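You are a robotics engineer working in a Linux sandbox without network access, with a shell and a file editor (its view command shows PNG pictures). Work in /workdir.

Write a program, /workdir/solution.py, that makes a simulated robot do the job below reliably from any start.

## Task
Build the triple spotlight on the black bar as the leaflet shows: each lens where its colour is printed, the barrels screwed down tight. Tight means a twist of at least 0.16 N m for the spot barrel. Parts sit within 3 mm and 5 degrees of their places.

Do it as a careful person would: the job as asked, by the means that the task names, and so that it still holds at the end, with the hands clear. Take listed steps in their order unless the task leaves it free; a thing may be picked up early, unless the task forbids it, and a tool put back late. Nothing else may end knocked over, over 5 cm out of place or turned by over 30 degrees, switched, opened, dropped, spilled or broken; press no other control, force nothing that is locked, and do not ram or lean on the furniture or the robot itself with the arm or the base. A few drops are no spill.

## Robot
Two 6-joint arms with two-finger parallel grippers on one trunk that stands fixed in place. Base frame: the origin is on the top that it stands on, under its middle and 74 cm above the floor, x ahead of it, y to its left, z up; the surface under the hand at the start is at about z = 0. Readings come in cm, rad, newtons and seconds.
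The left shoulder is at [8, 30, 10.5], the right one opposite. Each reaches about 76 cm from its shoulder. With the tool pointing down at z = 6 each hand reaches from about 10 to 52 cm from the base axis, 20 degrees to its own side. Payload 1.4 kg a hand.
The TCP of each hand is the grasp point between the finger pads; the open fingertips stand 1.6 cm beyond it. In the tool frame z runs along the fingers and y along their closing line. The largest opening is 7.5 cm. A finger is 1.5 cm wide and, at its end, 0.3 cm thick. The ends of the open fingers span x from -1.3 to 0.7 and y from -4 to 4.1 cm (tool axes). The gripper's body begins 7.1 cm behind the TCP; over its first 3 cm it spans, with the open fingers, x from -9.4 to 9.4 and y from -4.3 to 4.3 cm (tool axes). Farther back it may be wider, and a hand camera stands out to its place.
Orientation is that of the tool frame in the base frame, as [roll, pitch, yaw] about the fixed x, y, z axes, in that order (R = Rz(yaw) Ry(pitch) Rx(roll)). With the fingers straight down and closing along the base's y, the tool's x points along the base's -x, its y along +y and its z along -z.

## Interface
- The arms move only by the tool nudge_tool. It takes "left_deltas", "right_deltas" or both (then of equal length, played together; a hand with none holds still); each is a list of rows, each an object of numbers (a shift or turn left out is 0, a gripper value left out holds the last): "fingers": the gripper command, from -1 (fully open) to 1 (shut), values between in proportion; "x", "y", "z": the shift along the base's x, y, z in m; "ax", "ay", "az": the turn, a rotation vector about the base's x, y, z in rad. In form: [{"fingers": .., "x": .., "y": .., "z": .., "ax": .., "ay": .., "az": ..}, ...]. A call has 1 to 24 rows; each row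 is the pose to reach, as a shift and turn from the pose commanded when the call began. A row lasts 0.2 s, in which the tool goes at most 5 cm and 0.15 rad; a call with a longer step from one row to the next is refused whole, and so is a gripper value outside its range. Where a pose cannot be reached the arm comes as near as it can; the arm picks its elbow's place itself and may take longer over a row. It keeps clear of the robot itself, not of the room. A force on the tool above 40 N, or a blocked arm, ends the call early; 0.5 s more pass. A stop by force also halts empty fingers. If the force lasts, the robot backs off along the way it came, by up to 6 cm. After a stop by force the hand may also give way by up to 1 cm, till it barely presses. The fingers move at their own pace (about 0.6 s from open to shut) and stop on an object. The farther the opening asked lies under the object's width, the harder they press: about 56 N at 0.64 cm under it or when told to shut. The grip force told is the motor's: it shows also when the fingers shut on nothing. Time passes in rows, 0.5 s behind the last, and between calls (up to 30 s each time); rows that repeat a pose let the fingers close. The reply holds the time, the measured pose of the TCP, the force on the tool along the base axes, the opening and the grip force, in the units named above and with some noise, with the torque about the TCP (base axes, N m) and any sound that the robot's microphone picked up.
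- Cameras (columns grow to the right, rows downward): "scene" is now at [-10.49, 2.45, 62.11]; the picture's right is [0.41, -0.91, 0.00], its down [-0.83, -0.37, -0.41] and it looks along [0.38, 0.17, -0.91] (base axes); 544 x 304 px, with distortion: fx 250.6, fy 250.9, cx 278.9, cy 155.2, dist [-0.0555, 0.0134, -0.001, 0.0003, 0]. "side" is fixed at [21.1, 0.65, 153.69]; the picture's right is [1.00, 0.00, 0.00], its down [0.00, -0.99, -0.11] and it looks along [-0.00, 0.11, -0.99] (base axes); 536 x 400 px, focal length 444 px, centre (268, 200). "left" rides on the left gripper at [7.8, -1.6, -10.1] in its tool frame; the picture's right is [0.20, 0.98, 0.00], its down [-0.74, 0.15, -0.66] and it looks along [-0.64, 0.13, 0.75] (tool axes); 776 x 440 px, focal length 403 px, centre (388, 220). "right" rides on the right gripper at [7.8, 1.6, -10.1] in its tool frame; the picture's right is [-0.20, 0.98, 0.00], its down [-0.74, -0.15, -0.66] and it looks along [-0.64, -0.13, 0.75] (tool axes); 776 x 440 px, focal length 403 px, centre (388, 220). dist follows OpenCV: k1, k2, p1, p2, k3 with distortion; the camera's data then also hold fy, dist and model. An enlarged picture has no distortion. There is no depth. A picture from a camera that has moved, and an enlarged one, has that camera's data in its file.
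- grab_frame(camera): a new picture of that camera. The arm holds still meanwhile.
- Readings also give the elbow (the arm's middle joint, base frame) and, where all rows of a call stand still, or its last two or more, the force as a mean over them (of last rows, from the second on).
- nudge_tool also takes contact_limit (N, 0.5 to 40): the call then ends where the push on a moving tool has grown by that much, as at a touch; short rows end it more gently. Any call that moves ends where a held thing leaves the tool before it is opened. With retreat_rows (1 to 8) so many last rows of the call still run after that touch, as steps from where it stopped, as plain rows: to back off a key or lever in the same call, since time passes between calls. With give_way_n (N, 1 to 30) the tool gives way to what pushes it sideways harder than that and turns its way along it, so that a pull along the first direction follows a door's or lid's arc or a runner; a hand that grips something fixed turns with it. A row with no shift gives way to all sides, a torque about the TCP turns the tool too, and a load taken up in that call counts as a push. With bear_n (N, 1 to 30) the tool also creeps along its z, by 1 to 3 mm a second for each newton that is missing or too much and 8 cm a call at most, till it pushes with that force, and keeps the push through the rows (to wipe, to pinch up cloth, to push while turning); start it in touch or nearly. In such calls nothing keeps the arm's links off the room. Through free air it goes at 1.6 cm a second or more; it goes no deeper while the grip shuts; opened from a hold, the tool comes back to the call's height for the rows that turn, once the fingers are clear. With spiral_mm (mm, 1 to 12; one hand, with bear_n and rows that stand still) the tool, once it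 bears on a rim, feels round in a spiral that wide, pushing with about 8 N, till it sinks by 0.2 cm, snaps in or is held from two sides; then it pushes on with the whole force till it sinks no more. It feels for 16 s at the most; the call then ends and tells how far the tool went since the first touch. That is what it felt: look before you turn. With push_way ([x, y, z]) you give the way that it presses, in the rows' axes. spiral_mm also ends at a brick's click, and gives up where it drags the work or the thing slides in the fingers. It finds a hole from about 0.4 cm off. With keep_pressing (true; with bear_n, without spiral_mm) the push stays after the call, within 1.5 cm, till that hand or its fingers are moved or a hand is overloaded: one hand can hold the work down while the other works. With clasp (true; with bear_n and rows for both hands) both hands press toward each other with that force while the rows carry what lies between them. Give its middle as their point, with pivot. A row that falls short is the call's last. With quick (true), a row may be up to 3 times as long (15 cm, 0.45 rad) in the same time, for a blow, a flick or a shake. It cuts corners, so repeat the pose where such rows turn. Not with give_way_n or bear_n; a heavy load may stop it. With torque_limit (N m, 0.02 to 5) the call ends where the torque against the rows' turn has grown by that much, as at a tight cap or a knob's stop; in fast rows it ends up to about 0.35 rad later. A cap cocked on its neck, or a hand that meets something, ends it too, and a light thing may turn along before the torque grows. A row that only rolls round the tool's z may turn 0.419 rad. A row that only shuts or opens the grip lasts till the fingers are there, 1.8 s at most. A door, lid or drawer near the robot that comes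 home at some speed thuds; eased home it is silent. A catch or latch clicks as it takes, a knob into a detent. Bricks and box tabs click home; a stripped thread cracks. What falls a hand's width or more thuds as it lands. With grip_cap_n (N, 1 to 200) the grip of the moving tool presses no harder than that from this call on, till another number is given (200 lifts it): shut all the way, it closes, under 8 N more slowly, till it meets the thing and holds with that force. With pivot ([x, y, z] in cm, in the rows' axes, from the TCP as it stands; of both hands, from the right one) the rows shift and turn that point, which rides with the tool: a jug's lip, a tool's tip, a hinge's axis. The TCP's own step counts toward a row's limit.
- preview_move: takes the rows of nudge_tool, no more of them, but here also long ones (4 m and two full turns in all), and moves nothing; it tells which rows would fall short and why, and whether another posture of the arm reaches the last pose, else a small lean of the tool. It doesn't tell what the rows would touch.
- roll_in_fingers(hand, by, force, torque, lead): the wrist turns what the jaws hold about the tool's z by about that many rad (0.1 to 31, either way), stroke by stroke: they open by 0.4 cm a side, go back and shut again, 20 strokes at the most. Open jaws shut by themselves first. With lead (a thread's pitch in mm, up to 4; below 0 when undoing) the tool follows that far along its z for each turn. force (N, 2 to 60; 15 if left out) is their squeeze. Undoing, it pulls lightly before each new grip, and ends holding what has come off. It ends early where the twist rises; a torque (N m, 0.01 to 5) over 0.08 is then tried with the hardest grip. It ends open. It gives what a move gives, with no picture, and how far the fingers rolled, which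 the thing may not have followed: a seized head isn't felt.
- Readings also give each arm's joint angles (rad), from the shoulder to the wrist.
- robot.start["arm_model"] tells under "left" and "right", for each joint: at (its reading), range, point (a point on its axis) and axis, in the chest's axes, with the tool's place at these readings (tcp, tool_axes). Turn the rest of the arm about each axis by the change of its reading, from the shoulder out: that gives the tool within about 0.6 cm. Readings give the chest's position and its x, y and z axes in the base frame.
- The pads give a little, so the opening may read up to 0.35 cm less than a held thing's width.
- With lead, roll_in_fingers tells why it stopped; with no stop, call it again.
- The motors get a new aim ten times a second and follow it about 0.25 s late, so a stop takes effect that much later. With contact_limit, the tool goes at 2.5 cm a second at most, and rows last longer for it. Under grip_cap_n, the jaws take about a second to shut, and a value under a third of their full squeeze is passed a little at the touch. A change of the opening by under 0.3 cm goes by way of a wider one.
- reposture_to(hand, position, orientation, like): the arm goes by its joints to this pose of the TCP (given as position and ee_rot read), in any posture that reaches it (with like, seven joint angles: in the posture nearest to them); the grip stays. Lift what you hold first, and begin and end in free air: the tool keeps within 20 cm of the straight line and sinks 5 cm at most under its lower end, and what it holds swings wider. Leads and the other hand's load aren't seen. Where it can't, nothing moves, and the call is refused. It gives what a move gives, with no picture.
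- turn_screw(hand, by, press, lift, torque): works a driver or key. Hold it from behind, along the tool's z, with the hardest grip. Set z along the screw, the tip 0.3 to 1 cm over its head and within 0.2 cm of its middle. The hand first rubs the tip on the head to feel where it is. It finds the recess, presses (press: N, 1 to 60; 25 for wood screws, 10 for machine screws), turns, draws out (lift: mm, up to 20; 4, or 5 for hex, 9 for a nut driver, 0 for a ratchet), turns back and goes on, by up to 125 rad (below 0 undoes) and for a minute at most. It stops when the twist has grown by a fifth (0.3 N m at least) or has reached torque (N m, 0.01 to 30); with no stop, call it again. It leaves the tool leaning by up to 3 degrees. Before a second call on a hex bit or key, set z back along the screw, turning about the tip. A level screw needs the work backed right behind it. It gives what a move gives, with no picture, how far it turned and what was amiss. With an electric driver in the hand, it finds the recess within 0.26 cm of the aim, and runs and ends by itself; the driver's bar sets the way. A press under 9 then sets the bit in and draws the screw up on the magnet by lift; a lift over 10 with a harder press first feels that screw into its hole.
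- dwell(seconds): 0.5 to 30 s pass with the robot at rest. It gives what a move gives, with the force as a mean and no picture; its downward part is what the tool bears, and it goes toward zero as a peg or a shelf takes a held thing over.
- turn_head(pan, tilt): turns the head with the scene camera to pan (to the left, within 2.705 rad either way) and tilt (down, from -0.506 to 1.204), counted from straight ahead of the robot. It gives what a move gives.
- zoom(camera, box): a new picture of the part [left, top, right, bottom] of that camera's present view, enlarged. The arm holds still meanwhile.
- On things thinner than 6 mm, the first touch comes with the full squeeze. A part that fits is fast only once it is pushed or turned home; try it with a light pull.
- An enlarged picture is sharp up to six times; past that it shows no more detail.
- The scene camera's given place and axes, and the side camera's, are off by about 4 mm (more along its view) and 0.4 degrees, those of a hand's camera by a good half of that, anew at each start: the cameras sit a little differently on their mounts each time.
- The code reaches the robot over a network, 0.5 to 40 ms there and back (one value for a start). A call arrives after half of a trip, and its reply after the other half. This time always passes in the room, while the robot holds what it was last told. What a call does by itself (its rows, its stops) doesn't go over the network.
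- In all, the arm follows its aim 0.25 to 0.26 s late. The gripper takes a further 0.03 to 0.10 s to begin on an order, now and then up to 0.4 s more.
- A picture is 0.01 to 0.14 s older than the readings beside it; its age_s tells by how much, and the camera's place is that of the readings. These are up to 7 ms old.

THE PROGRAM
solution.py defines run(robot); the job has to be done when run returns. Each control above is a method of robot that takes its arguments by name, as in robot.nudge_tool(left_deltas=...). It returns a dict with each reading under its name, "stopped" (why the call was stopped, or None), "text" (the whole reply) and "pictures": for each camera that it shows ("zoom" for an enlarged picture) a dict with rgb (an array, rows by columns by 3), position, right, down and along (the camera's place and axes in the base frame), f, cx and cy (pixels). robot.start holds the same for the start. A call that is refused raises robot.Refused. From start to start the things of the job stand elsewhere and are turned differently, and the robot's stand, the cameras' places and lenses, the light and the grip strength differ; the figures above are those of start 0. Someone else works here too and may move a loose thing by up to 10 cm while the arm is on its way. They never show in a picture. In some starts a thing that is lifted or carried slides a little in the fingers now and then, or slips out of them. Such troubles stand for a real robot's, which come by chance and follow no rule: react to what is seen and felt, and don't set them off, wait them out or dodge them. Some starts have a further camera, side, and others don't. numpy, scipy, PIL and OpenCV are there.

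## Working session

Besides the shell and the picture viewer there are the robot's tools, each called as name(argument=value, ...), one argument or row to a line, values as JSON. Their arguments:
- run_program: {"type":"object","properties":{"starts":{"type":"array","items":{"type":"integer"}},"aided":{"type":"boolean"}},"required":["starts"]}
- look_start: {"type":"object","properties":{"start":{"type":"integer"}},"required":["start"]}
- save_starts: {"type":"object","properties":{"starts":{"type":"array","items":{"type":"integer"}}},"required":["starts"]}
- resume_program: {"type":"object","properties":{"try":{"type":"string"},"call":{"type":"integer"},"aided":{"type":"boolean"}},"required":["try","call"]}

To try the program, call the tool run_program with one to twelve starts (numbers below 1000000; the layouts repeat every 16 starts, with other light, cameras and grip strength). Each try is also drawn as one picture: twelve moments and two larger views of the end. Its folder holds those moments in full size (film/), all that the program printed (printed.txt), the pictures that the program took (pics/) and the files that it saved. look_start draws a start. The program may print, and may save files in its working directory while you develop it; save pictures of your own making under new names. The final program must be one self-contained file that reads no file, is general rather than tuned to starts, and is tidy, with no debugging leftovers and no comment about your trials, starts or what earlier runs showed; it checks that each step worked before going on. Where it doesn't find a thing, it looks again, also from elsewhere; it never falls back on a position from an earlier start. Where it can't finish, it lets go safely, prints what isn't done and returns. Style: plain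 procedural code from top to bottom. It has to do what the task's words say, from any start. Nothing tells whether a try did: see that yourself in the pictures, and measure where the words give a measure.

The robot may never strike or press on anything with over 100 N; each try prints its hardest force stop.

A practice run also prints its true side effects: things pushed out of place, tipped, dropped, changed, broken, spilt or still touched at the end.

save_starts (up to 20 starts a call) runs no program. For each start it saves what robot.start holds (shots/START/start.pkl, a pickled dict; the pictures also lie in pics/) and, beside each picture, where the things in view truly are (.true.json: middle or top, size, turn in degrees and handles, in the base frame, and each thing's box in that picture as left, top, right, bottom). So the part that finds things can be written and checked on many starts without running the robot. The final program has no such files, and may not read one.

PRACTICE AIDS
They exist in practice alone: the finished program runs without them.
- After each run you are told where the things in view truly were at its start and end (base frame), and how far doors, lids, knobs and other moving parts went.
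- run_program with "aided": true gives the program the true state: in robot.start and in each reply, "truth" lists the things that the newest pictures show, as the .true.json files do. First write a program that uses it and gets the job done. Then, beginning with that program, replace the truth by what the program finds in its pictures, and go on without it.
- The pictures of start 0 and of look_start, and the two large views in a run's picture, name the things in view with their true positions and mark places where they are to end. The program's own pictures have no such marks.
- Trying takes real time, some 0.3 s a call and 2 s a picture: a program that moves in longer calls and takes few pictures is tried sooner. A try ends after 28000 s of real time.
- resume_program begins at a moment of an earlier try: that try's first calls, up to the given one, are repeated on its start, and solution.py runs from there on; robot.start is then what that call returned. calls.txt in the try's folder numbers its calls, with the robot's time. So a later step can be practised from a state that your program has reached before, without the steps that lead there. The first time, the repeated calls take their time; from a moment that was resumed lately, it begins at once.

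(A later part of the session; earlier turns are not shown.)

```bash
cd /workdir; cat dev/x3.py; echo -----------; cat dev/x4.py; echo ----------; cat dev/x5.py; echo -------; cat dev/devlog.py
```

```text
def bias(h): return np.r_[np.degrees(ARMS[h]['slant']),ARMS[h]['rise']*10].round(1)
NAMES={'heat sink':'sink','led module':'led','reflector cup':'cup','spot barrel':'barrel'}
def truth_world(T):
    w=dict(loose=[],bar=None,stacks=[[],[],[]],backdrop=[])
    for t in T:
        P=upright([*t['centre'][:2],0],np.radians(t.get('yaw',0)))
        if t['name']=='ceiling bar': w['bar']=P
        elif t['name'] in NAMES or t['name'].endswith('lens'): w['loose'].append(dict(kind=NAMES.get(t['name'],'lens'),colour=t['name'].split()[0],pose=P))
    return w
CNT=[0]
def draw(view,items,tag,blockers=()):
    im=view['rgb'][:,:,::-1].copy()
    for (group,P,bl),col in zip(items,((0,0,255),(0,255,0),(255,0,255))):
        for q in project(view,visible_edges(view,group,P,bl)[:,:3]): cv2.circle(im,(int(q[0]*16-8),int(q[1]*16-8)),20,col,-1,cv2.LINE_AA,4)
    CNT[0]+=1; cv2.imwrite('o%03d_%s.jpg'%(CNT[0],tag),im)
def one(kind): return [(kind,np.eye(4))]
def pv(T): return np.r_[T[:3,3]*10,np.degrees(turn_vector(T))].round(2)
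def sight(robot,hand,thing,reach,spread,tag):
    kind=thing['kind']; P=thing['pose']
    view=hand_view(robot,hand,P[:3,3]+UP*(extent(kind)[1]*.6),2.8+reach+(1.5 if kind=='barrel' else 0))
    P=search_shift(view,visible_edges(view,one(kind),P),reach,min(reach,1.5))@P
    P,c=fit_edges(view,one(kind),P,spread); P=search_yaw(view,kind,P)
    P,c=fit_edges(view,one(kind),P,spread,reach=.12); draw(view,[(one(kind),P,())],tag)
    print(tag,'conf %.2f'%c,'change',pv(inverse(thing['pose'])@P))
    thing['pose']=level(hand,view,P); print('   bias',bias(hand))
def pick(robot,world,hand,thing,heading,tilt):
    kind=thing['kind']; arm=ARMS[hand]
    G=lambda: grasp_pose(kind,thing['pose'][:3,3],heading,tilt)
    arm['fingers']=1-open_width(kind)/3.75
    travel(robot,hand,G(),7)
    for t in truth_world(robot.grab_frame(camera=hand)['truth'])['loose']+truth_world(robot.grab_frame(camera='scene')['truth'])['loose']:
        if t['kind']==kind and min(np.linalg.norm((t['pose']-o['pose'])[:2,3]) for o in world['loose'])>2 and np.linalg.norm((t['pose']-thing['pose'])[:2,3])<11 and np.linalg.norm((t['pose']-world['bar'])[:2,3])>11:
            print('MOVED',pv(t['pose']),pv(thing['pose'])); thing['pose']=t['pose']; return False
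    sight(robot,hand,thing,2.5,(2,.06,1),'far')
    settle(robot,hand,raised(G(),extent(kind)[1]-PARTS[kind]['tip']+.5)); sight(robot,hand,thing,.6,(1,.02,.1),'near')
    for i in range(3):
        settle(robot,hand,G()); sight(robot,hand,thing,.4,(1,.01,.05),'at'); e=(tool_now(hand)-G())[:3,3]; print('   miss',(e*10).round(2),pv(inverse(G())@tool_now(hand)))
        if np.linalg.norm(e[:2])<.2 and abs(e[2])<.1: break
    r=set_opening(robot,hand,0,grip_cap_n=25); print('grip',r[hand+'_grip_width'],r[hand+'_gripper_force'])
    arm['held']=dict(kind=kind,pose=inverse(tool_now(hand))@thing['pose']); world['loose']=[t for t in world['loose'] if t is not thing]; return True
def stack_group(world):
    return [('bar',np.eye(4))]+[(k,pose((x,0,PARTS[k]['seat']))) for x,s in zip(SEATS,world['stacks']) for k in s]
def look_pair(robot,world,hand,seat,radius,tag,reach=0):
    arm=ARMS[hand]; held=arm['held']; kind=held['kind']; S=carry(world['bar'],(SEATS[seat],0,PARTS[kind]['seat']+PARTS[kind]['depth']))
    view=hand_view(robot,hand,(S+carry(tool_now(hand)@held['pose'],(0,0,extent(kind)[1])))/2,radius)
    H0=view['tool']@held['pose']
    H=search_shift(view,visible_edges(view,one(kind),H0),.3,.3)@H0
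    H,c=fit_edges(view,one(kind),H,(.3,.02,.05),reach=.15); bl=[(kind,H)]
    B=world['bar']; g=stack_group(world)
    if reach:
        E=visible_edges(view,g,B,bl); B=search_shift(view,E[np.linalg.norm(E[:,:2]-S[:2],axis=1)<5.5],reach,1.8)@B
        B=search_turn(view,visible_edges(view,g,B,bl),carry(B,(SEATS[seat],0,S[2]-1)),.09)@B
    B,cb=fit_edges(view,g,B,(2,.05,.08) if reach else (.5,.01,.01),bl,reach=.4 if reach else .25)
    draw(view,[(one(kind),H,()),(g,B,bl)],tag)
    print(tag,'conf %.2f %.2f'%(c,cb),'inhand',pv(inverse(H0)@H),'bar',pv(inverse(world['bar'])@B))
    held['pose']=inverse(view['tool'])@H; world['bar']=level(hand,view,B,yaw_of(world['bar']))
    e=inverse(seat_pose(world,hand,seat))@tool_now(hand)@held['pose']; print('   rel',pv(e),'bias',bias(hand)); return e
def seat_pose(world,hand,seat):
    held=ARMS[hand]['held']; S=world['bar']@pose((SEATS[seat],0,PARTS[held['kind']]['seat']))
    yaw=yaw_of(inverse(S)@ARMS[hand]['goal']@held['pose'])
    if held['kind'] in('sink','led'): yaw=np.round(yaw/np.pi)*np.pi
    return S@upright((0,0,0),yaw)
def choose(world,hand,thing,seat):
    kind=thing['kind']; best=(np.inf,); pts=hand_points(open_width(kind)); c1=columns_of(world,thing); c2=columns_of(world,world['stacks'][seat])
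    S=world['bar']@pose((SEATS[seat],0,PARTS[kind]['seat'])); P=thing['pose'][:3,3]
    for tilt in (0,.1,.2,.3,.45,.6):
        for hd in bearing(hand,P)+np.arange(-1.8,1.81,.15):
            A=grasp_pose(kind,P,hd,tilt); a=strain(hand,A,pts,c1,2.5)+3*tilt
            if a>=best[0]: continue
            for y in ((0,np.pi) if kind in('sink','led') else np.arange(0,6.28,.3)):
                B=S@upright((0,0,0),y)@inverse(thing['pose'])@A; b=a+strain(hand,B,pts,c2,PARTS[kind]['depth']+1.5)+.1*abs(joints_for(hand,A)[5])
                if b<best[0]: b+=.1*abs(joints_for(hand,B)[5])
                if b<best[0]: best=(b,hd,tilt,B)
    return best
def place(robot,world,hand,seat,mode):
    arm=ARMS[hand]; held=arm['held']; kind=held['kind']; depth=PARTS[kind]['depth']
    goal=lambda: seat_pose(world,hand,seat)@inverse(held['pose'])
    travel(robot,hand,goal(),depth+4); look_pair(robot,world,hand,seat,100,'over',2.5)
    settle(robot,hand,raised(goal(),depth+.4)); look_pair(robot,world,hand,seat,4.5,'hover')
    for i in range(3):
        if mode=='spiral' or i:
            settle(robot,hand,raised(goal(),depth+.15)); look_pair(robot,world,hand,seat,4,'pre')
            r=send(robot,hand,[arm['command']]*4,bear_n=10,spiral_mm=3); print(r['time'],[l for l in r['text'].split('\n') if 'went' in l or 'stop' in l or 'sound' in l or 'hear' in l])
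            if not r['stopped']: arm['command']=nearest_joints(hand,raised(tool_now(hand),-1.2))
        else:
            r=follow(robot,hand,run_in(hand,raised(goal(),depth-.6),1.4),free=False)
        e=look_pair(robot,world,hand,seat,4,'peck'); print('   F',r[hand+'_force'],r['stopped'])
        if e[2,3]<depth-.25: break
        glide(robot,hand,raised(tool_now(hand),1.5),.5)
    r=follow(robot,hand,straight(hand,tool_now(hand),raised(tool_now(hand),-e[2,3]-1.0),.3),free=False); print([l for l in r['text'].split('\n') if 'sound' in l or 'hear' in l or 'click' in l],r[hand+'_force'])
    look_pair(robot,world,hand,seat,4,'home')
    follow(robot,hand,[arm['read']],free=False)
    set_opening(robot,hand,open_width(kind)); arm['held']=None; world['stacks'][seat].append(kind)
    glide(robot,hand,raised(tool_now(hand),4))
def said(r): return [l for l in r['text'].split('\n') if not l.startswith(('left_','right_','chest','head'))]
def tr(robot,cam):
    return [(t['name'][:6],t['centre'],t['yaw'],t['tilt']) for t in robot.grab_frame(camera=cam)['truth'] if t['name'] in('spot barrel','ceiling bar') and abs(t['centre'][0]-33)<3 and abs(t['centre'][1]-3)<10]
def world_now(robot):
    T={}
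    for cam in('scene','side'):
        for t in robot.grab_frame(camera=cam)['truth']: T[(t['name'],tuple(t['centre']))]=t
    w=truth_world(T.values())
    for k in PARTS:
        for t in list(w['loose']):
            p=carry(inverse(w['bar']),t['pose'][:3,3])
            for i,x in enumerate(SEATS):
                if t['kind']==k and np.hypot(p[0]-x,p[1])<1: w['stacks'][i].append(k); w['loose']=[o for o in w['loose'] if o is not t]
    return w
def place_barrel(robot,world,hand,seat):
    arm=ARMS[hand]; held=arm['held']; kind='barrel'; depth=6.6
    goal=lambda: seat_pose(world,hand,seat)@inverse(held['pose'])
    travel(robot,hand,goal()@pose((0,5,0)),depth+2); look_pair(robot,world,hand,seat,100,'over',2.5)
    settle(robot,hand,raised(goal(),depth+.5)); look_pair(robot,world,hand,seat,100,'hover')
    settle(robot,hand,raised(goal(),depth-1),1.6); look_pair(robot,world,hand,seat,100,'in')
    r=follow(robot,hand,straight(hand,tool_now(hand),raised(goal(),0.3),.4),free=False); look_pair(robot,world,hand,seat,100,'down'); print(r[hand+'_force'],said(r),tr(robot,'scene'),'call',robot._n)
    for i in range(4):
        r=robot.roll_in_fingers(hand=hand,by=4,force=15,torque=0.25,lead=1.5); take_readings(r); print(r[hand+'_position'],r[hand+'_force'],r[hand+'_wrist_torque'],said(r),tr(robot,'scene'),robot._n)
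    arm['command']=arm['read'].copy(); arm['fingers']=-1; arm['held']=None; world['stacks'][seat].append(kind)
    set_opening(robot,hand,7.5); glide(robot,hand,raised(tool_now(hand),5))
def run(robot):
    robot=_Log(robot); np.set_printoptions(precision=2,suppress=True,linewidth=200)
    robot.start=dict(robot.start); robot.start['pictures']={c:robot.grab_frame(camera=c)['pictures'][c] for c in('left','right','scene')}
    robot.start['arm_model']={h:dict(point=[[6,y,0],[8,y,0]]) for h,y in(('left',30),('right',-30))}
    set_up_arms(robot); park(robot,'left'); world=world_now(robot); print(world['stacks'])
    hand='right'; arm=ARMS[hand]; arm['fingers']=-1; set_opening(robot,hand,7.5); travel(robot,hand,pose((30,-30,14),pointing(0))); print(calibrate_mount(robot,hand))
    world=world_now(robot); print(world['stacks'])
    S=lambda: carry(world['bar'],(SEATS[0],0,2.8))
    b=bearing(hand,S()); g=lambda a: grasp_pose('barrel',S(),b+a,0.1)
    travel(robot,hand,g(0),5)
    def look(reach):
        view=hand_view(robot,hand); B=world['bar']; gr=stack_group(world); gr=[(k,raised(P,.4) if k=='barrel' else P) for k,P in gr]
        E=visible_edges(view,gr,B); B=search_shift(view,E[np.linalg.norm(E[:,:2]-S()[:2],axis=1)<5.5],reach,min(reach,1.8))@B
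        if reach>1: B=search_turn(view,visible_edges(view,gr,B),carry(B,(SEATS[0],0,9)),.12)@B
        B,c=fit_edges(view,gr,B,(2,.05,.08),reach=.4); draw(view,[(gr,B,())],'bar'); print('conf %.2f'%c,pv(inverse(world['bar'])@B)); world['bar']=level(hand,view,B,yaw_of(world['bar'])); print(bias(hand))
    look(2.5)
    def arc(a0,a1,dz=0,step=.1): return [nearest_joints(hand,raised(g(a),dz)) for a in np.linspace(a0,a1,int(abs(a1-a0)/step)+2)[1:]]
    glide(robot,hand,g(0),1); look(.6)
    follow(robot,hand,arc(0,.8)); look(.6)
    for k in range(7):
        settle(robot,hand,g(.8)); r=set_opening(robot,hand,0,grip_cap_n=25); print('stroke',k,r['right_grip_width'],tr(robot,'scene')[:2],robot._n)
        for a in np.arange(.8,-.7,-.4):
            r=follow(robot,hand,arc(a,a-.4,-.5),free=False); print('  ',round(a-.4,1),r['right_force'],r['right_wrist_torque'],((arm['command']-arm['read'])*1000).round(),((tool_now(hand)-g(a-.4))[:3,3]*10).round(1),said(r)[2:])
            if abs(arm['command']-arm['read'])[5]>.07: break
        follow(robot,hand,[arm['read']],free=False); set_opening(robot,hand,7.5); follow(robot,hand,arc(a-.4,.8))
    print(tr(robot,'scene'))
    park(robot,hand); robot.grab_frame(camera='scene')
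-----------
def bias(h): return np.r_[np.degrees(ARMS[h]['slant']),ARMS[h]['rise']*10].round(1)
NAMES={'heat sink':'sink','led module':'led','reflector cup':'cup','spot barrel':'barrel'}
def truth_world(T):
    w=dict(loose=[],bar=None,stacks=[[],[],[]],backdrop=[])
    for t in T:
        P=upright([*t['centre'][:2],0],np.radians(t.get('yaw',0)))
        if t['name']=='ceiling bar': w['bar']=P
        elif t['name'] in NAMES or t['name'].endswith('lens'): w['loose'].append(dict(kind=NAMES.get(t['name'],'lens'),colour=t['name'].split()[0],pose=P))
    return w
CNT=[0]
def draw(view,items,tag,blockers=()):
    im=view['rgb'][:,:,::-1].copy()
    for (group,P,bl),col in zip(items,((0,0,255),(0,255,0),(255,0,255))):
        for q in project(view,visible_edges(view,group,P,bl)[:,:3]): cv2.circle(im,(int(q[0]*16-8),int(q[1]*16-8)),20,col,-1,cv2.LINE_AA,4)
    CNT[0]+=1; cv2.imwrite('o%03d_%s.jpg'%(CNT[0],tag),im)
def one(kind): return [(kind,np.eye(4))]
def pv(T): return np.r_[T[:3,3]*10,np.degrees(turn_vector(T))].round(2)
def sight(robot,hand,thing,reach,spread,tag):
    kind=thing['kind']; P=thing['pose']
    view=hand_view(robot,hand,P[:3,3]+UP*(extent(kind)[1]*.6),2.8+reach+(1.5 if kind=='barrel' else 0))
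    P=search_shift(view,visible_edges(view,one(kind),P),reach,min(reach,1.5))@P
    P,c=fit_edges(view,one(kind),P,spread); P=search_yaw(view,kind,P)
    P,c=fit_edges(view,one(kind),P,spread,reach=.12); draw(view,[(one(kind),P,())],tag)
    print(tag,'conf %.2f'%c,'change',pv(inverse(thing['pose'])@P))
    thing['pose']=level(hand,view,P); print('   bias',bias(hand))
def pick(robot,world,hand,thing,heading,tilt):
    kind=thing['kind']; arm=ARMS[hand]
    G=lambda: grasp_pose(kind,thing['pose'][:3,3],heading,tilt)
    arm['fingers']=1-open_width(kind)/3.75
    travel(robot,hand,G(),7)
    for t in truth_world(robot.grab_frame(camera=hand)['truth'])['loose']+truth_world(robot.grab_frame(camera='scene')['truth'])['loose']:
        if t['kind']==kind and min(np.linalg.norm((t['pose']-o['pose'])[:2,3]) for o in world['loose'])>2 and np.linalg.norm((t['pose']-thing['pose'])[:2,3])<11 and np.linalg.norm((t['pose']-world['bar'])[:2,3])>11:
            print('MOVED',pv(t['pose']),pv(thing['pose'])); thing['pose']=t['pose']; return False
    sight(robot,hand,thing,2.5,(2,.06,1),'far')
    settle(robot,hand,raised(G(),extent(kind)[1]-PARTS[kind]['tip']+.5)); sight(robot,hand,thing,.6,(1,.02,.1),'near')
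    for i in range(3):
        settle(robot,hand,G()); sight(robot,hand,thing,.4,(1,.01,.05),'at'); e=(tool_now(hand)-G())[:3,3]; print('   miss',(e*10).round(2),pv(inverse(G())@tool_now(hand)))
        if np.linalg.norm(e[:2])<.2 and abs(e[2])<.1: break
    r=set_opening(robot,hand,0,grip_cap_n=25); print('grip',r[hand+'_grip_width'],r[hand+'_gripper_force'])
    arm['held']=dict(kind=kind,pose=inverse(tool_now(hand))@thing['pose']); world['loose']=[t for t in world['loose'] if t is not thing]; return True
def stack_group(world):
    return [('bar',np.eye(4))]+[(k,pose((x,0,PARTS[k]['seat']))) for x,s in zip(SEATS,world['stacks']) for k in s]
def look_pair(robot,world,hand,seat,radius,tag,reach=0):
    arm=ARMS[hand]; held=arm['held']; kind=held['kind']; S=carry(world['bar'],(SEATS[seat],0,PARTS[kind]['seat']+PARTS[kind]['depth']))
    view=hand_view(robot,hand,(S+carry(tool_now(hand)@held['pose'],(0,0,extent(kind)[1])))/2,radius)
    H0=view['tool']@held['pose']
    H=search_shift(view,visible_edges(view,one(kind),H0),.3,.3)@H0
    H,c=fit_edges(view,one(kind),H,(.3,.02,.05),reach=.15); bl=[(kind,H)]
    B=world['bar']; g=stack_group(world)
    if reach:
        E=visible_edges(view,g,B,bl); B=search_shift(view,E[np.linalg.norm(E[:,:2]-S[:2],axis=1)<5.5],reach,1.8)@B
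        B=search_turn(view,visible_edges(view,g,B,bl),carry(B,(SEATS[seat],0,S[2]-1)),.09)@B
    B,cb=fit_edges(view,g,B,(2,.05,.08) if reach else (.5,.01,.01),bl,reach=.4 if reach else .25)
    draw(view,[(one(kind),H,()),(g,B,bl)],tag)
    print(tag,'conf %.2f %.2f'%(c,cb),'inhand',pv(inverse(H0)@H),'bar',pv(inverse(world['bar'])@B))
    held['pose']=inverse(view['tool'])@H; world['bar']=level(hand,view,B,yaw_of(world['bar']))
    e=inverse(seat_pose(world,hand,seat))@tool_now(hand)@held['pose']; print('   rel',pv(e),'bias',bias(hand)); return e
def seat_pose(world,hand,seat):
    held=ARMS[hand]['held']; S=world['bar']@pose((SEATS[seat],0,PARTS[held['kind']]['seat']))
    yaw=yaw_of(inverse(S)@ARMS[hand]['goal']@held['pose'])
    if held['kind'] in('sink','led'): yaw=np.round(yaw/np.pi)*np.pi
    return S@upright((0,0,0),yaw)
def choose(world,hand,thing,seat):
    kind=thing['kind']; best=(np.inf,); pts=hand_points(open_width(kind)); c1=columns_of(world,thing); c2=columns_of(world,world['stacks'][seat])
    S=world['bar']@pose((SEATS[seat],0,PARTS[kind]['seat'])); P=thing['pose'][:3,3]
    for tilt in (0,.1,.2,.3,.45,.6):
        for hd in bearing(hand,P)+np.arange(-1.8,1.81,.15):
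            A=grasp_pose(kind,P,hd,tilt); a=strain(hand,A,pts,c1,2.5)+3*tilt
            if a>=best[0]: continue
            for y in ((0,np.pi) if kind in('sink','led') else np.arange(0,6.28,.3)):
                B=S@upright((0,0,0),y)@inverse(thing['pose'])@A; b=a+strain(hand,B,pts,c2,PARTS[kind]['depth']+1.5)+.1*abs(joints_for(hand,A)[5])
                if b<best[0]: b+=.1*abs(joints_for(hand,B)[5])
                if b<best[0]: best=(b,hd,tilt,B)
    return best
def place(robot,world,hand,seat,mode):
    arm=ARMS[hand]; held=arm['held']; kind=held['kind']; depth=PARTS[kind]['depth']
    goal=lambda: seat_pose(world,hand,seat)@inverse(held['pose'])
    travel(robot,hand,goal(),depth+4); look_pair(robot,world,hand,seat,100,'over',2.5)
    settle(robot,hand,raised(goal(),depth+.4)); look_pair(robot,world,hand,seat,4.5,'hover')
    for i in range(3):
        if mode=='spiral' or i:
            settle(robot,hand,raised(goal(),depth+.15)); look_pair(robot,world,hand,seat,4,'pre')
            r=send(robot,hand,[arm['command']]*4,bear_n=10,spiral_mm=3); print(r['time'],[l for l in r['text'].split('\n') if 'went' in l or 'stop' in l or 'sound' in l or 'hear' in l])
            if not r['stopped']: arm['command']=nearest_joints(hand,raised(tool_now(hand),-1.2))
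        else:
            r=follow(robot,hand,run_in(hand,raised(goal(),depth-.6),1.4),free=False)
        e=look_pair(robot,world,hand,seat,4,'peck'); print('   F',r[hand+'_force'],r['stopped'])
        if e[2,3]<depth-.25: break
        glide(robot,hand,raised(tool_now(hand),1.5),.5)
    r=follow(robot,hand,straight(hand,tool_now(hand),raised(tool_now(hand),-e[2,3]-1.0),.3),free=False); print([l for l in r['text'].split('\n') if 'sound' in l or 'hear' in l or 'click' in l],r[hand+'_force'])
    look_pair(robot,world,hand,seat,4,'home')
    follow(robot,hand,[arm['read']],free=False)
    set_opening(robot,hand,open_width(kind)); arm['held']=None; world['stacks'][seat].append(kind)
    glide(robot,hand,raised(tool_now(hand),4))
def said(r): return [l for l in r['text'].split('\n') if not l.startswith(('left_','right_','chest','head'))]
def tr(robot,cam):
    return [(t['name'][:6],t['centre'],t['yaw'],t['tilt']) for t in robot.grab_frame(camera=cam)['truth'] if t['name'] in('spot barrel','ceiling bar') and abs(t['centre'][0]-33)<3 and abs(t['centre'][1]-3)<10]
def world_now(robot):
    T={}
    for cam in('scene','side'):
        for t in robot.grab_frame(camera=cam)['truth']: T[(t['name'],tuple(t['centre']))]=t
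    w=truth_world(T.values())
    for k in PARTS:
        for t in list(w['loose']):
            p=carry(inverse(w['bar']),t['pose'][:3,3])
            for i,x in enumerate(SEATS):
                if t['kind']==k and np.hypot(p[0]-x,p[1])<1: w['stacks'][i].append(k); w['loose']=[o for o in w['loose'] if o is not t]
    return w
def place_barrel(robot,world,hand,seat):
    arm=ARMS[hand]; held=arm['held']; kind='barrel'; depth=6.6
    goal=lambda: seat_pose(world,hand,seat)@inverse(held['pose'])
    travel(robot,hand,goal()@pose((0,5,0)),depth+2); look_pair(robot,world,hand,seat,100,'over',2.5)
    settle(robot,hand,raised(goal(),depth+.5)); look_pair(robot,world,hand,seat,100,'hover')
    settle(robot,hand,raised(goal(),depth-1),1.6); look_pair(robot,world,hand,seat,100,'in')
    r=follow(robot,hand,straight(hand,tool_now(hand),raised(goal(),0.3),.4),free=False); look_pair(robot,world,hand,seat,100,'down'); print(r[hand+'_force'],said(r),tr(robot,'scene'),'call',robot._n)
    for i in range(4):
        r=robot.roll_in_fingers(hand=hand,by=4,force=15,torque=0.25,lead=1.5); take_readings(r); print(r[hand+'_position'],r[hand+'_force'],r[hand+'_wrist_torque'],said(r),tr(robot,'scene'),robot._n)
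    arm['command']=arm['read'].copy(); arm['fingers']=-1; arm['held']=None; world['stacks'][seat].append(kind)
    set_opening(robot,hand,7.5); glide(robot,hand,raised(tool_now(hand),5))
def run(robot):
    robot=_Log(robot); np.set_printoptions(precision=2,suppress=True,linewidth=200)
    robot.start=dict(robot.start); robot.start['pictures']={c:robot.grab_frame(camera=c)['pictures'][c] for c in('left','right','scene')}
    robot.start['arm_model']={h:dict(point=[[6,y,0],[8,y,0]]) for h,y in(('left',30),('right',-30))}
    set_up_arms(robot); park(robot,'left'); world=world_now(robot); print(world['stacks'])
    hand='right'; arm=ARMS[hand]; arm['fingers']=-1; set_opening(robot,hand,7.5); travel(robot,hand,pose((30,-30,14),pointing(0))); print(calibrate_mount(robot,hand))
    world=world_now(robot); print(world['stacks'])
    S=lambda: carry(world['bar'],(SEATS[0],0,2.6))
    b=bearing(hand,S()); g=lambda a: grasp_pose('barrel',S(),b+a,0.1)
    travel(robot,hand,g(0),5)
    def look(reach):
        view=hand_view(robot,hand); B=world['bar']; gr=stack_group(world); gr=[(k,raised(P,.2) if k=='barrel' else P) for k,P in gr]
        E=visible_edges(view,gr,B); B=search_shift(view,E[np.linalg.norm(E[:,:2]-S()[:2],axis=1)<5.5],reach,min(reach,1.8))@B
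        if reach>1: B=search_turn(view,visible_edges(view,gr,B),carry(B,(SEATS[0],0,9)),.12)@B
        B,c=fit_edges(view,gr,B,(2,.05,.08),reach=.4); draw(view,[(gr,B,())],'bar'); print('conf %.2f'%c,pv(inverse(world['bar'])@B)); world['bar']=level(hand,view,B,yaw_of(world['bar'])); print(bias(hand))
    look(2.5)
    def arc(a0,a1,dz=0,step=.1): return [nearest_joints(hand,raised(g(a),dz)) for a in np.linspace(a0,a1,int(abs(a1-a0)/step)+2)[1:]]
    glide(robot,hand,g(0),1); look(.6)
    follow(robot,hand,arc(0,.8)); look(.6)
    for k in range(8):
        settle(robot,hand,g(.8)); r=set_opening(robot,hand,0,grip_cap_n=25); print('stroke',k,r['right_grip_width'],tr(robot,'scene')[:2],robot._n)
        hit=False
        for a in np.arange(.8,-.7,-.2):
            r=follow(robot,hand,arc(a,a-.2,-.5),free=False); lagz=(arm['command']-arm['read'])[5]
            if lagz>.028 or a<-.5: print('  ',round(a-.2,1),r['right_wrist_torque'],round(lagz*1000),said(r)[2:],tr(robot,'scene')[:2] if lagz>.035 else '')
            if lagz>.07: hit=True; break
        follow(robot,hand,[arm['read']],free=False); set_opening(robot,hand,7.5); follow(robot,hand,arc(a-.2,.8))
        if hit: break
    print(tr(robot,'scene'))
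    park(robot,hand); robot.grab_frame(camera='scene')
----------
def sweep(robot,pans,deps):
    lens=robot.start['pictures']['scene']
    for pan in pans:
        r=robot.turn_head(pan=pan,tilt=1.01)
        for dep in deps:
            enlarged(robot,'scene',np.array([lens['cx'],lens['cy']+lens['f']*np.tan(dep)]),lens['f']*.22); robot.note('tile')
def run(robot):
    robot=_Log(robot); np.set_printoptions(precision=2,suppress=True,linewidth=200)
    set_up_arms(robot)
    sweep(robot,(1.15,-1.15),(-.29,0))
    for hand in HANDS:
        side=np.sign(ARMS[hand]['shoulder'][1])
        at=lambda sw,r,z,t=0,h=0: pose(ARMS[hand]['shoulder']*[1,1,0]+turn([0,0,side*sw])@[r,0,0]+UP*z,pointing(side*(sw+h),t))
        glide(robot,hand,at(0,22,17),3)
        ok=calibrate_mount(robot,hand)
        v=hand_view(robot,hand); robot.note('view',hand=hand,pose=v['pose'],tool=v['tool'],width=v['width'])
        glide(robot,hand,at(.7,16,17,0,1.6),3)
        v=hand_view(robot,hand); robot.note('view',hand=hand,pose=v['pose'],tool=v['tool'],width=v['width'])
        glide(robot,hand,at(1.35,22,17),3)
    sweep(robot,(-1.2,-.6,0,.6,1.2),(-.29,0,.29))
-------


class _Log:
    def __init__(self, robot):
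        import pickle
        self._r = robot; self.start = robot.start; self.Refused = robot.Refused
        self._f = open('log.pkl', 'wb'); self._p = pickle; self._n = 0
        self._put('start', {}, robot.start)
    def _put(self, name, kw, r):
        q = dict(r)
        if 'pictures' in q:
            q['pictures'] = {k: dict(v, rgb=cv2.imencode('.jpg', v['rgb'][:, :, ::-1], [cv2.IMWRITE_JPEG_QUALITY, 97, cv2.IMWRITE_JPEG_SAMPLING_FACTOR, cv2.IMWRITE_JPEG_SAMPLING_FACTOR_444])[1]) for k, v in q['pictures'].items()}
        self._p.dump((name, kw, q), self._f); self._f.flush()
    def note(self, tag, **kw):
        self._p.dump(('note', tag, kw), self._f); self._f.flush()
    def __getattr__(self, name):
        fn = getattr(self._r, name)
        def call(**kw):
            r = fn(**kw); self._n += 1; self._put(name, kw, r); return r
        return call
```

```bash
cd /workdir; cat dev/sv.py; echo ------; cat dev/t5.py; echo ------; cat dev/t7.py; echo -----; cat dev/vis.py; cat mont.py; ls runs | tail -30; ls runs/019_start28
```

```text
import sys; sys.path.insert(0,'/workdir/dev')
import glob, numpy as np, cv2
from vis import readlog, pic
def lib():
    g={}
    exec('\n'.join(open(f).read() for f in sorted(glob.glob('/workdir/src/*.py'))),g); return g
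NAMES={'heat sink':'sink','led module':'led','reflector cup':'cup','spot barrel':'barrel'}
def load_survey(d,L):
    log=readlog(d+'/log.pkl'); tiles=[];hands=[];T={}
    for i,(n,k,r) in enumerate(log):
        if n=='zoom':
            p=pic(r); v=dict(rgb=p['rgb'],pose=L['camera_pose'](p),f=p['f'],centre=np.array([p['cx'],p['cy']]),truth=r.get('truth',[]))
            nx=log[i+1] if i+1<len(log) else ('','',{})
            if nx[0]=='note' and nx[1]=='tile': tiles.append(v)
            if nx[0]=='note' and nx[1]=='view': v.update(nx[2]); hands.append(v)
        if n!='note':
            for t in r.get('truth',[]): T[(t['name'],tuple(t['centre']))]=t
    return dict(tiles=tiles,hands=hands,truth=list(T.values()),start=log[0][2])
def dirs(): return sorted(glob.glob('/workdir/runs/018_*')+glob.glob('/workdir/runs/019_*'),key=lambda d:int(d.split('start')[1]))
------
from sv import *
import pickle,time
L=lib(); globals().update(L); np.set_printoptions(precision=2,suppress=True,linewidth=200)
for h,y in(('left',30),('right',-30)): ARMS[h]=dict(shoulder=np.array([6,y,10.5]))
D=pickle.load(open('/tmp/surveys.pkl','rb')); out=[]; fp=[]
for s,S in D.items():
    t0=time.time()
    T=[(NAMES.get(t['name'],'lens' if t['name'].endswith('lens') else None),t) for t in S['truth']]; T=[x for x in T if x[0]]
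    found=set(); fh=set(); msg=''
    for vi,v in enumerate(S['tiles']+S['hands']):
        for p in spot_parts(v):
            c=p['pose'][:3,3]; m=[i for i,(k,t) in enumerate(T) if k==p['kind'] and np.hypot(*(c[:2]-t['centre'][:2]))<(5 if 'tool' in v else 2.2) and (k!='lens' or t['name'].startswith(p['colour']))]
            if m: (fh if 'tool' in v else found).update(m)
            else:
                msg+=' FP(%d %s %s %s %.2f)'%(vi,p['kind'],p['colour'],c[:2].round(),p['clarity']); px=project(v,c+UP*2); fp.append(cv2.getRectSubPix(v['rgb'],(160,160),tuple(px.tolist()))[:,:,::-1])
    for i,(k,t) in enumerate(T):
        if i not in found: msg+=' miss(%s %s %s)'%(t['name'],t['centre'][:2],'hand ok' if i in fh else 'NONE')
    t1=time.time(); m,B=spot_bar(S['tiles'][4:]); tb=[t for t in S['truth'] if t['name']=='ceiling bar'][0]
    print(s,len(T),'%.1f %.1f'%(t1-t0,time.time()-t1),'bar %.2f'%m,B[:2,3]-tb['centre'][:2],np.degrees(wrapped(yaw_of(B)-np.radians(tb['yaw']),np.pi)).round(1),msg)
    v=min(S['tiles'][4:],key=lambda v:np.abs(project(v,B[:3,3])/np.array(v['rgb'].shape[1::-1])-.5).max()); g=[('bar',np.eye(4))]
    B=search_shift(v,visible_edges(v,g,B),1.2,.5)@B; B,c=fit_edges(v,g,B,(.7,.01,.04),reach=.4); print('     ',round(c,2),np.array(printed_warmth(v,B)),'flip' if abs(wrapped(yaw_of(B)-np.radians(tb['yaw'])))>1 else 'same')
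    O=overhang_map(S['tiles']); G=level_grid(MAP_LOW,MAP_HIGH,1/3,0.); M=np.zeros(G.shape,np.uint8)
    for v in S['tiles'][4:]:
        px=project(v,G); ok=in_frame(v,px); M[ok]=sample(v['rgb'],px)[ok]
    O3=np.kron(O,np.ones((3,3)))[:M.shape[0],:M.shape[1]]; M[O3>0]=M[O3>0]//2+np.array([100,0,60],np.uint8); out.append(M[::-1,::-1,::-1].copy())
sys.path.insert(0,'/workdir'); from mont import mont
mont(out,'/tmp/m.png',4,400)
if fp: mont(fp,'/tmp/fp.png',10)
------
from sv import *
import pickle,time
L=lib(); globals().update(L); np.set_printoptions(precision=1,suppress=True,linewidth=200)
for h,y in(('left',30),('right',-30)): ARMS[h]=dict(shoulder=np.array([6,y,10.5]),slant=np.zeros(3),rise=0.,held=None)
D=pickle.load(open('/tmp/surveys.pkl','rb'))
for s in [int(a) for a in sys.argv[1:]] or D:
    S=D[s]; t0=time.time()
    w=dict(loose=[],stacks=[[],[],[]],setbacks=0,overhang=overhang_map(S['tiles']),colours=['amber','white','blue'])
    for t in S['truth']:
        P=upright([*t['centre'][:2],0],np.radians(t.get('yaw',0)))
        if t['name']=='ceiling bar': w['bar']=P
        elif (t['name'] in NAMES or t['name'].endswith('lens')) and t['centre'][:2]!=[43.8,-28.0]: w['loose'].append(dict(kind=NAMES.get(t['name'],'lens'),colour=t['name'].split()[0] if t['name'].endswith('lens') else None,pose=P,relays=0))
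    line=''
    try:
      for kind in PARTS:
        line+=' |%s'%kind[:3]
        while any(kind not in st for st in w['stacks']):
            m=choose_move(w,kind,[t for t in w['loose'] if t['kind']==kind],HANDS); th=m['thing']
            line+=' %s%d%s:%.1f/%g'%(m['hand'][0],m['seat'],'' if m['spot'] is None else '>%s'%m['spot'][:2].astype(int),m['cost'],m['tilt'])
            if m['spot'] is None: w['stacks'][m['seat']].append(kind); w['loose']=[t for t in w['loose'] if t is not th]
            else: th['pose']=upright(m['spot'],yaw_of(th['pose'])+m['end_heading']-m['heading']); th['relays']+=1
    except Setback as e: line+=' FAIL %s %s'%(e,[t['pose'][:2,3] for t in w['loose'] if t['kind']==kind])
    print(s,'%.0fs'%(time.time()-t0),line,flush=True)
-----
import numpy as np, json, cv2
from scipy.spatial.transform import Rotation as Rot
from scipy import ndimage as ndi
from scipy.optimize import least_squares
def load(f):
    f=f[:-4] if f.endswith('.png') else f
    p=json.load(open(f+'.json'))
    for k in ('position','right','down','along','dist'):
        if k in p: p[k]=np.array(p[k],float)
    p['rgb']=cv2.imread(f+'.png')[:,:,::-1].copy()
    return p
def axes(p): 
    R=np.array([p['right'],p['down'],p['along']]); u,s,v=np.linalg.svd(R); return u@v
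def proj(p,P):
    d=(np.asarray(P,float)-p['position'])@axes(p).T
    x=d[...,0]/d[...,2]; y=d[...,1]/d[...,2]
    if 'dist' in p:
        k1,k2,p1,p2,k3=p['dist']; r2=x*x+y*y; k=1+r2*(k1+r2*(k2+r2*k3))
        x,y=x*k+2*p1*x*y+p2*(r2+2*x*x), y*k+p1*(r2+2*y*y)+2*p2*x*y
    return np.stack([p['cx']+p['f']*x,p['cy']+p.get('fy',p['f'])*y],-1)
def rect(p,c,z,half,res):
    g=np.arange(-half,half+1e-6,res)
    X,Y=np.meshgrid(-g,-g,indexing='ij')
    P=np.stack([c[0]+X,c[1]+Y,np.full(X.shape,z)],-1)
    uv=proj(p,P).astype(np.float32)-0.5
    return cv2.remap(p['rgb'],uv[...,0],uv[...,1],cv2.INTER_CUBIC)
import pickle
def readlog(f):
    out=[]
    with open(f,'rb') as fh:
        while True:
            try: out.append(pickle.load(fh))
            except (EOFError,pickle.UnpicklingError): break
    return out
def pic(r,k=None):
    k=k or list(r['pictures'])[0]
    p=dict(r['pictures'][k]); p['rgb']=cv2.imdecode(p['rgb'],1)[:,:,::-1].copy(); return p
import sys,cv2,numpy as np,os
def mont(files,out,cols=3,w=None,label=True):
    ims=[cv2.imread(f) if isinstance(f,str) else f for f in files]
    if w: ims=[cv2.resize(i,(w,int(i.shape[0]*w/i.shape[1])),interpolation=cv2.INTER_AREA if w<i.shape[1] else cv2.INTER_CUBIC) for i in ims]
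    H=max(i.shape[0] for i in ims); W=max(i.shape[1] for i in ims)
    rows=(len(ims)+cols-1)//cols
    M=np.zeros((rows*H,cols*W,3),np.uint8)
    for k,i in enumerate(ims):
        i=i.copy()
        if label and isinstance(files[k],str): cv2.putText(i,os.path.basename(files[k])[:-4],(3,14),0,0.5,(0,255,255),1)
        M[k//cols*H:k//cols*H+i.shape[0],k%cols*W:k%cols*W+i.shape[1]]=i
    cv2.imwrite(out,M)
if __name__=='__main__':
    mont(sys.argv[4:],sys.argv[1],int(sys.argv[2]),int(sys.argv[3]) or None)
008_start9
009_start0
009_start9
010_start9
011_start9
012_start9
013_start9
014_start9
015_start9
016_start9
017_start0
017_start1
017_start2
017_start3
018_start16
018_start17
018_start18
018_start19
018_start20
018_start21
018_start22
018_start23
018_start24
018_start25
018_start26
018_start27
019_start28
019_start29
019_start30
019_start31
calls.txt
film
film.png
log.pkl
pics
printed.txt
solution.py
```

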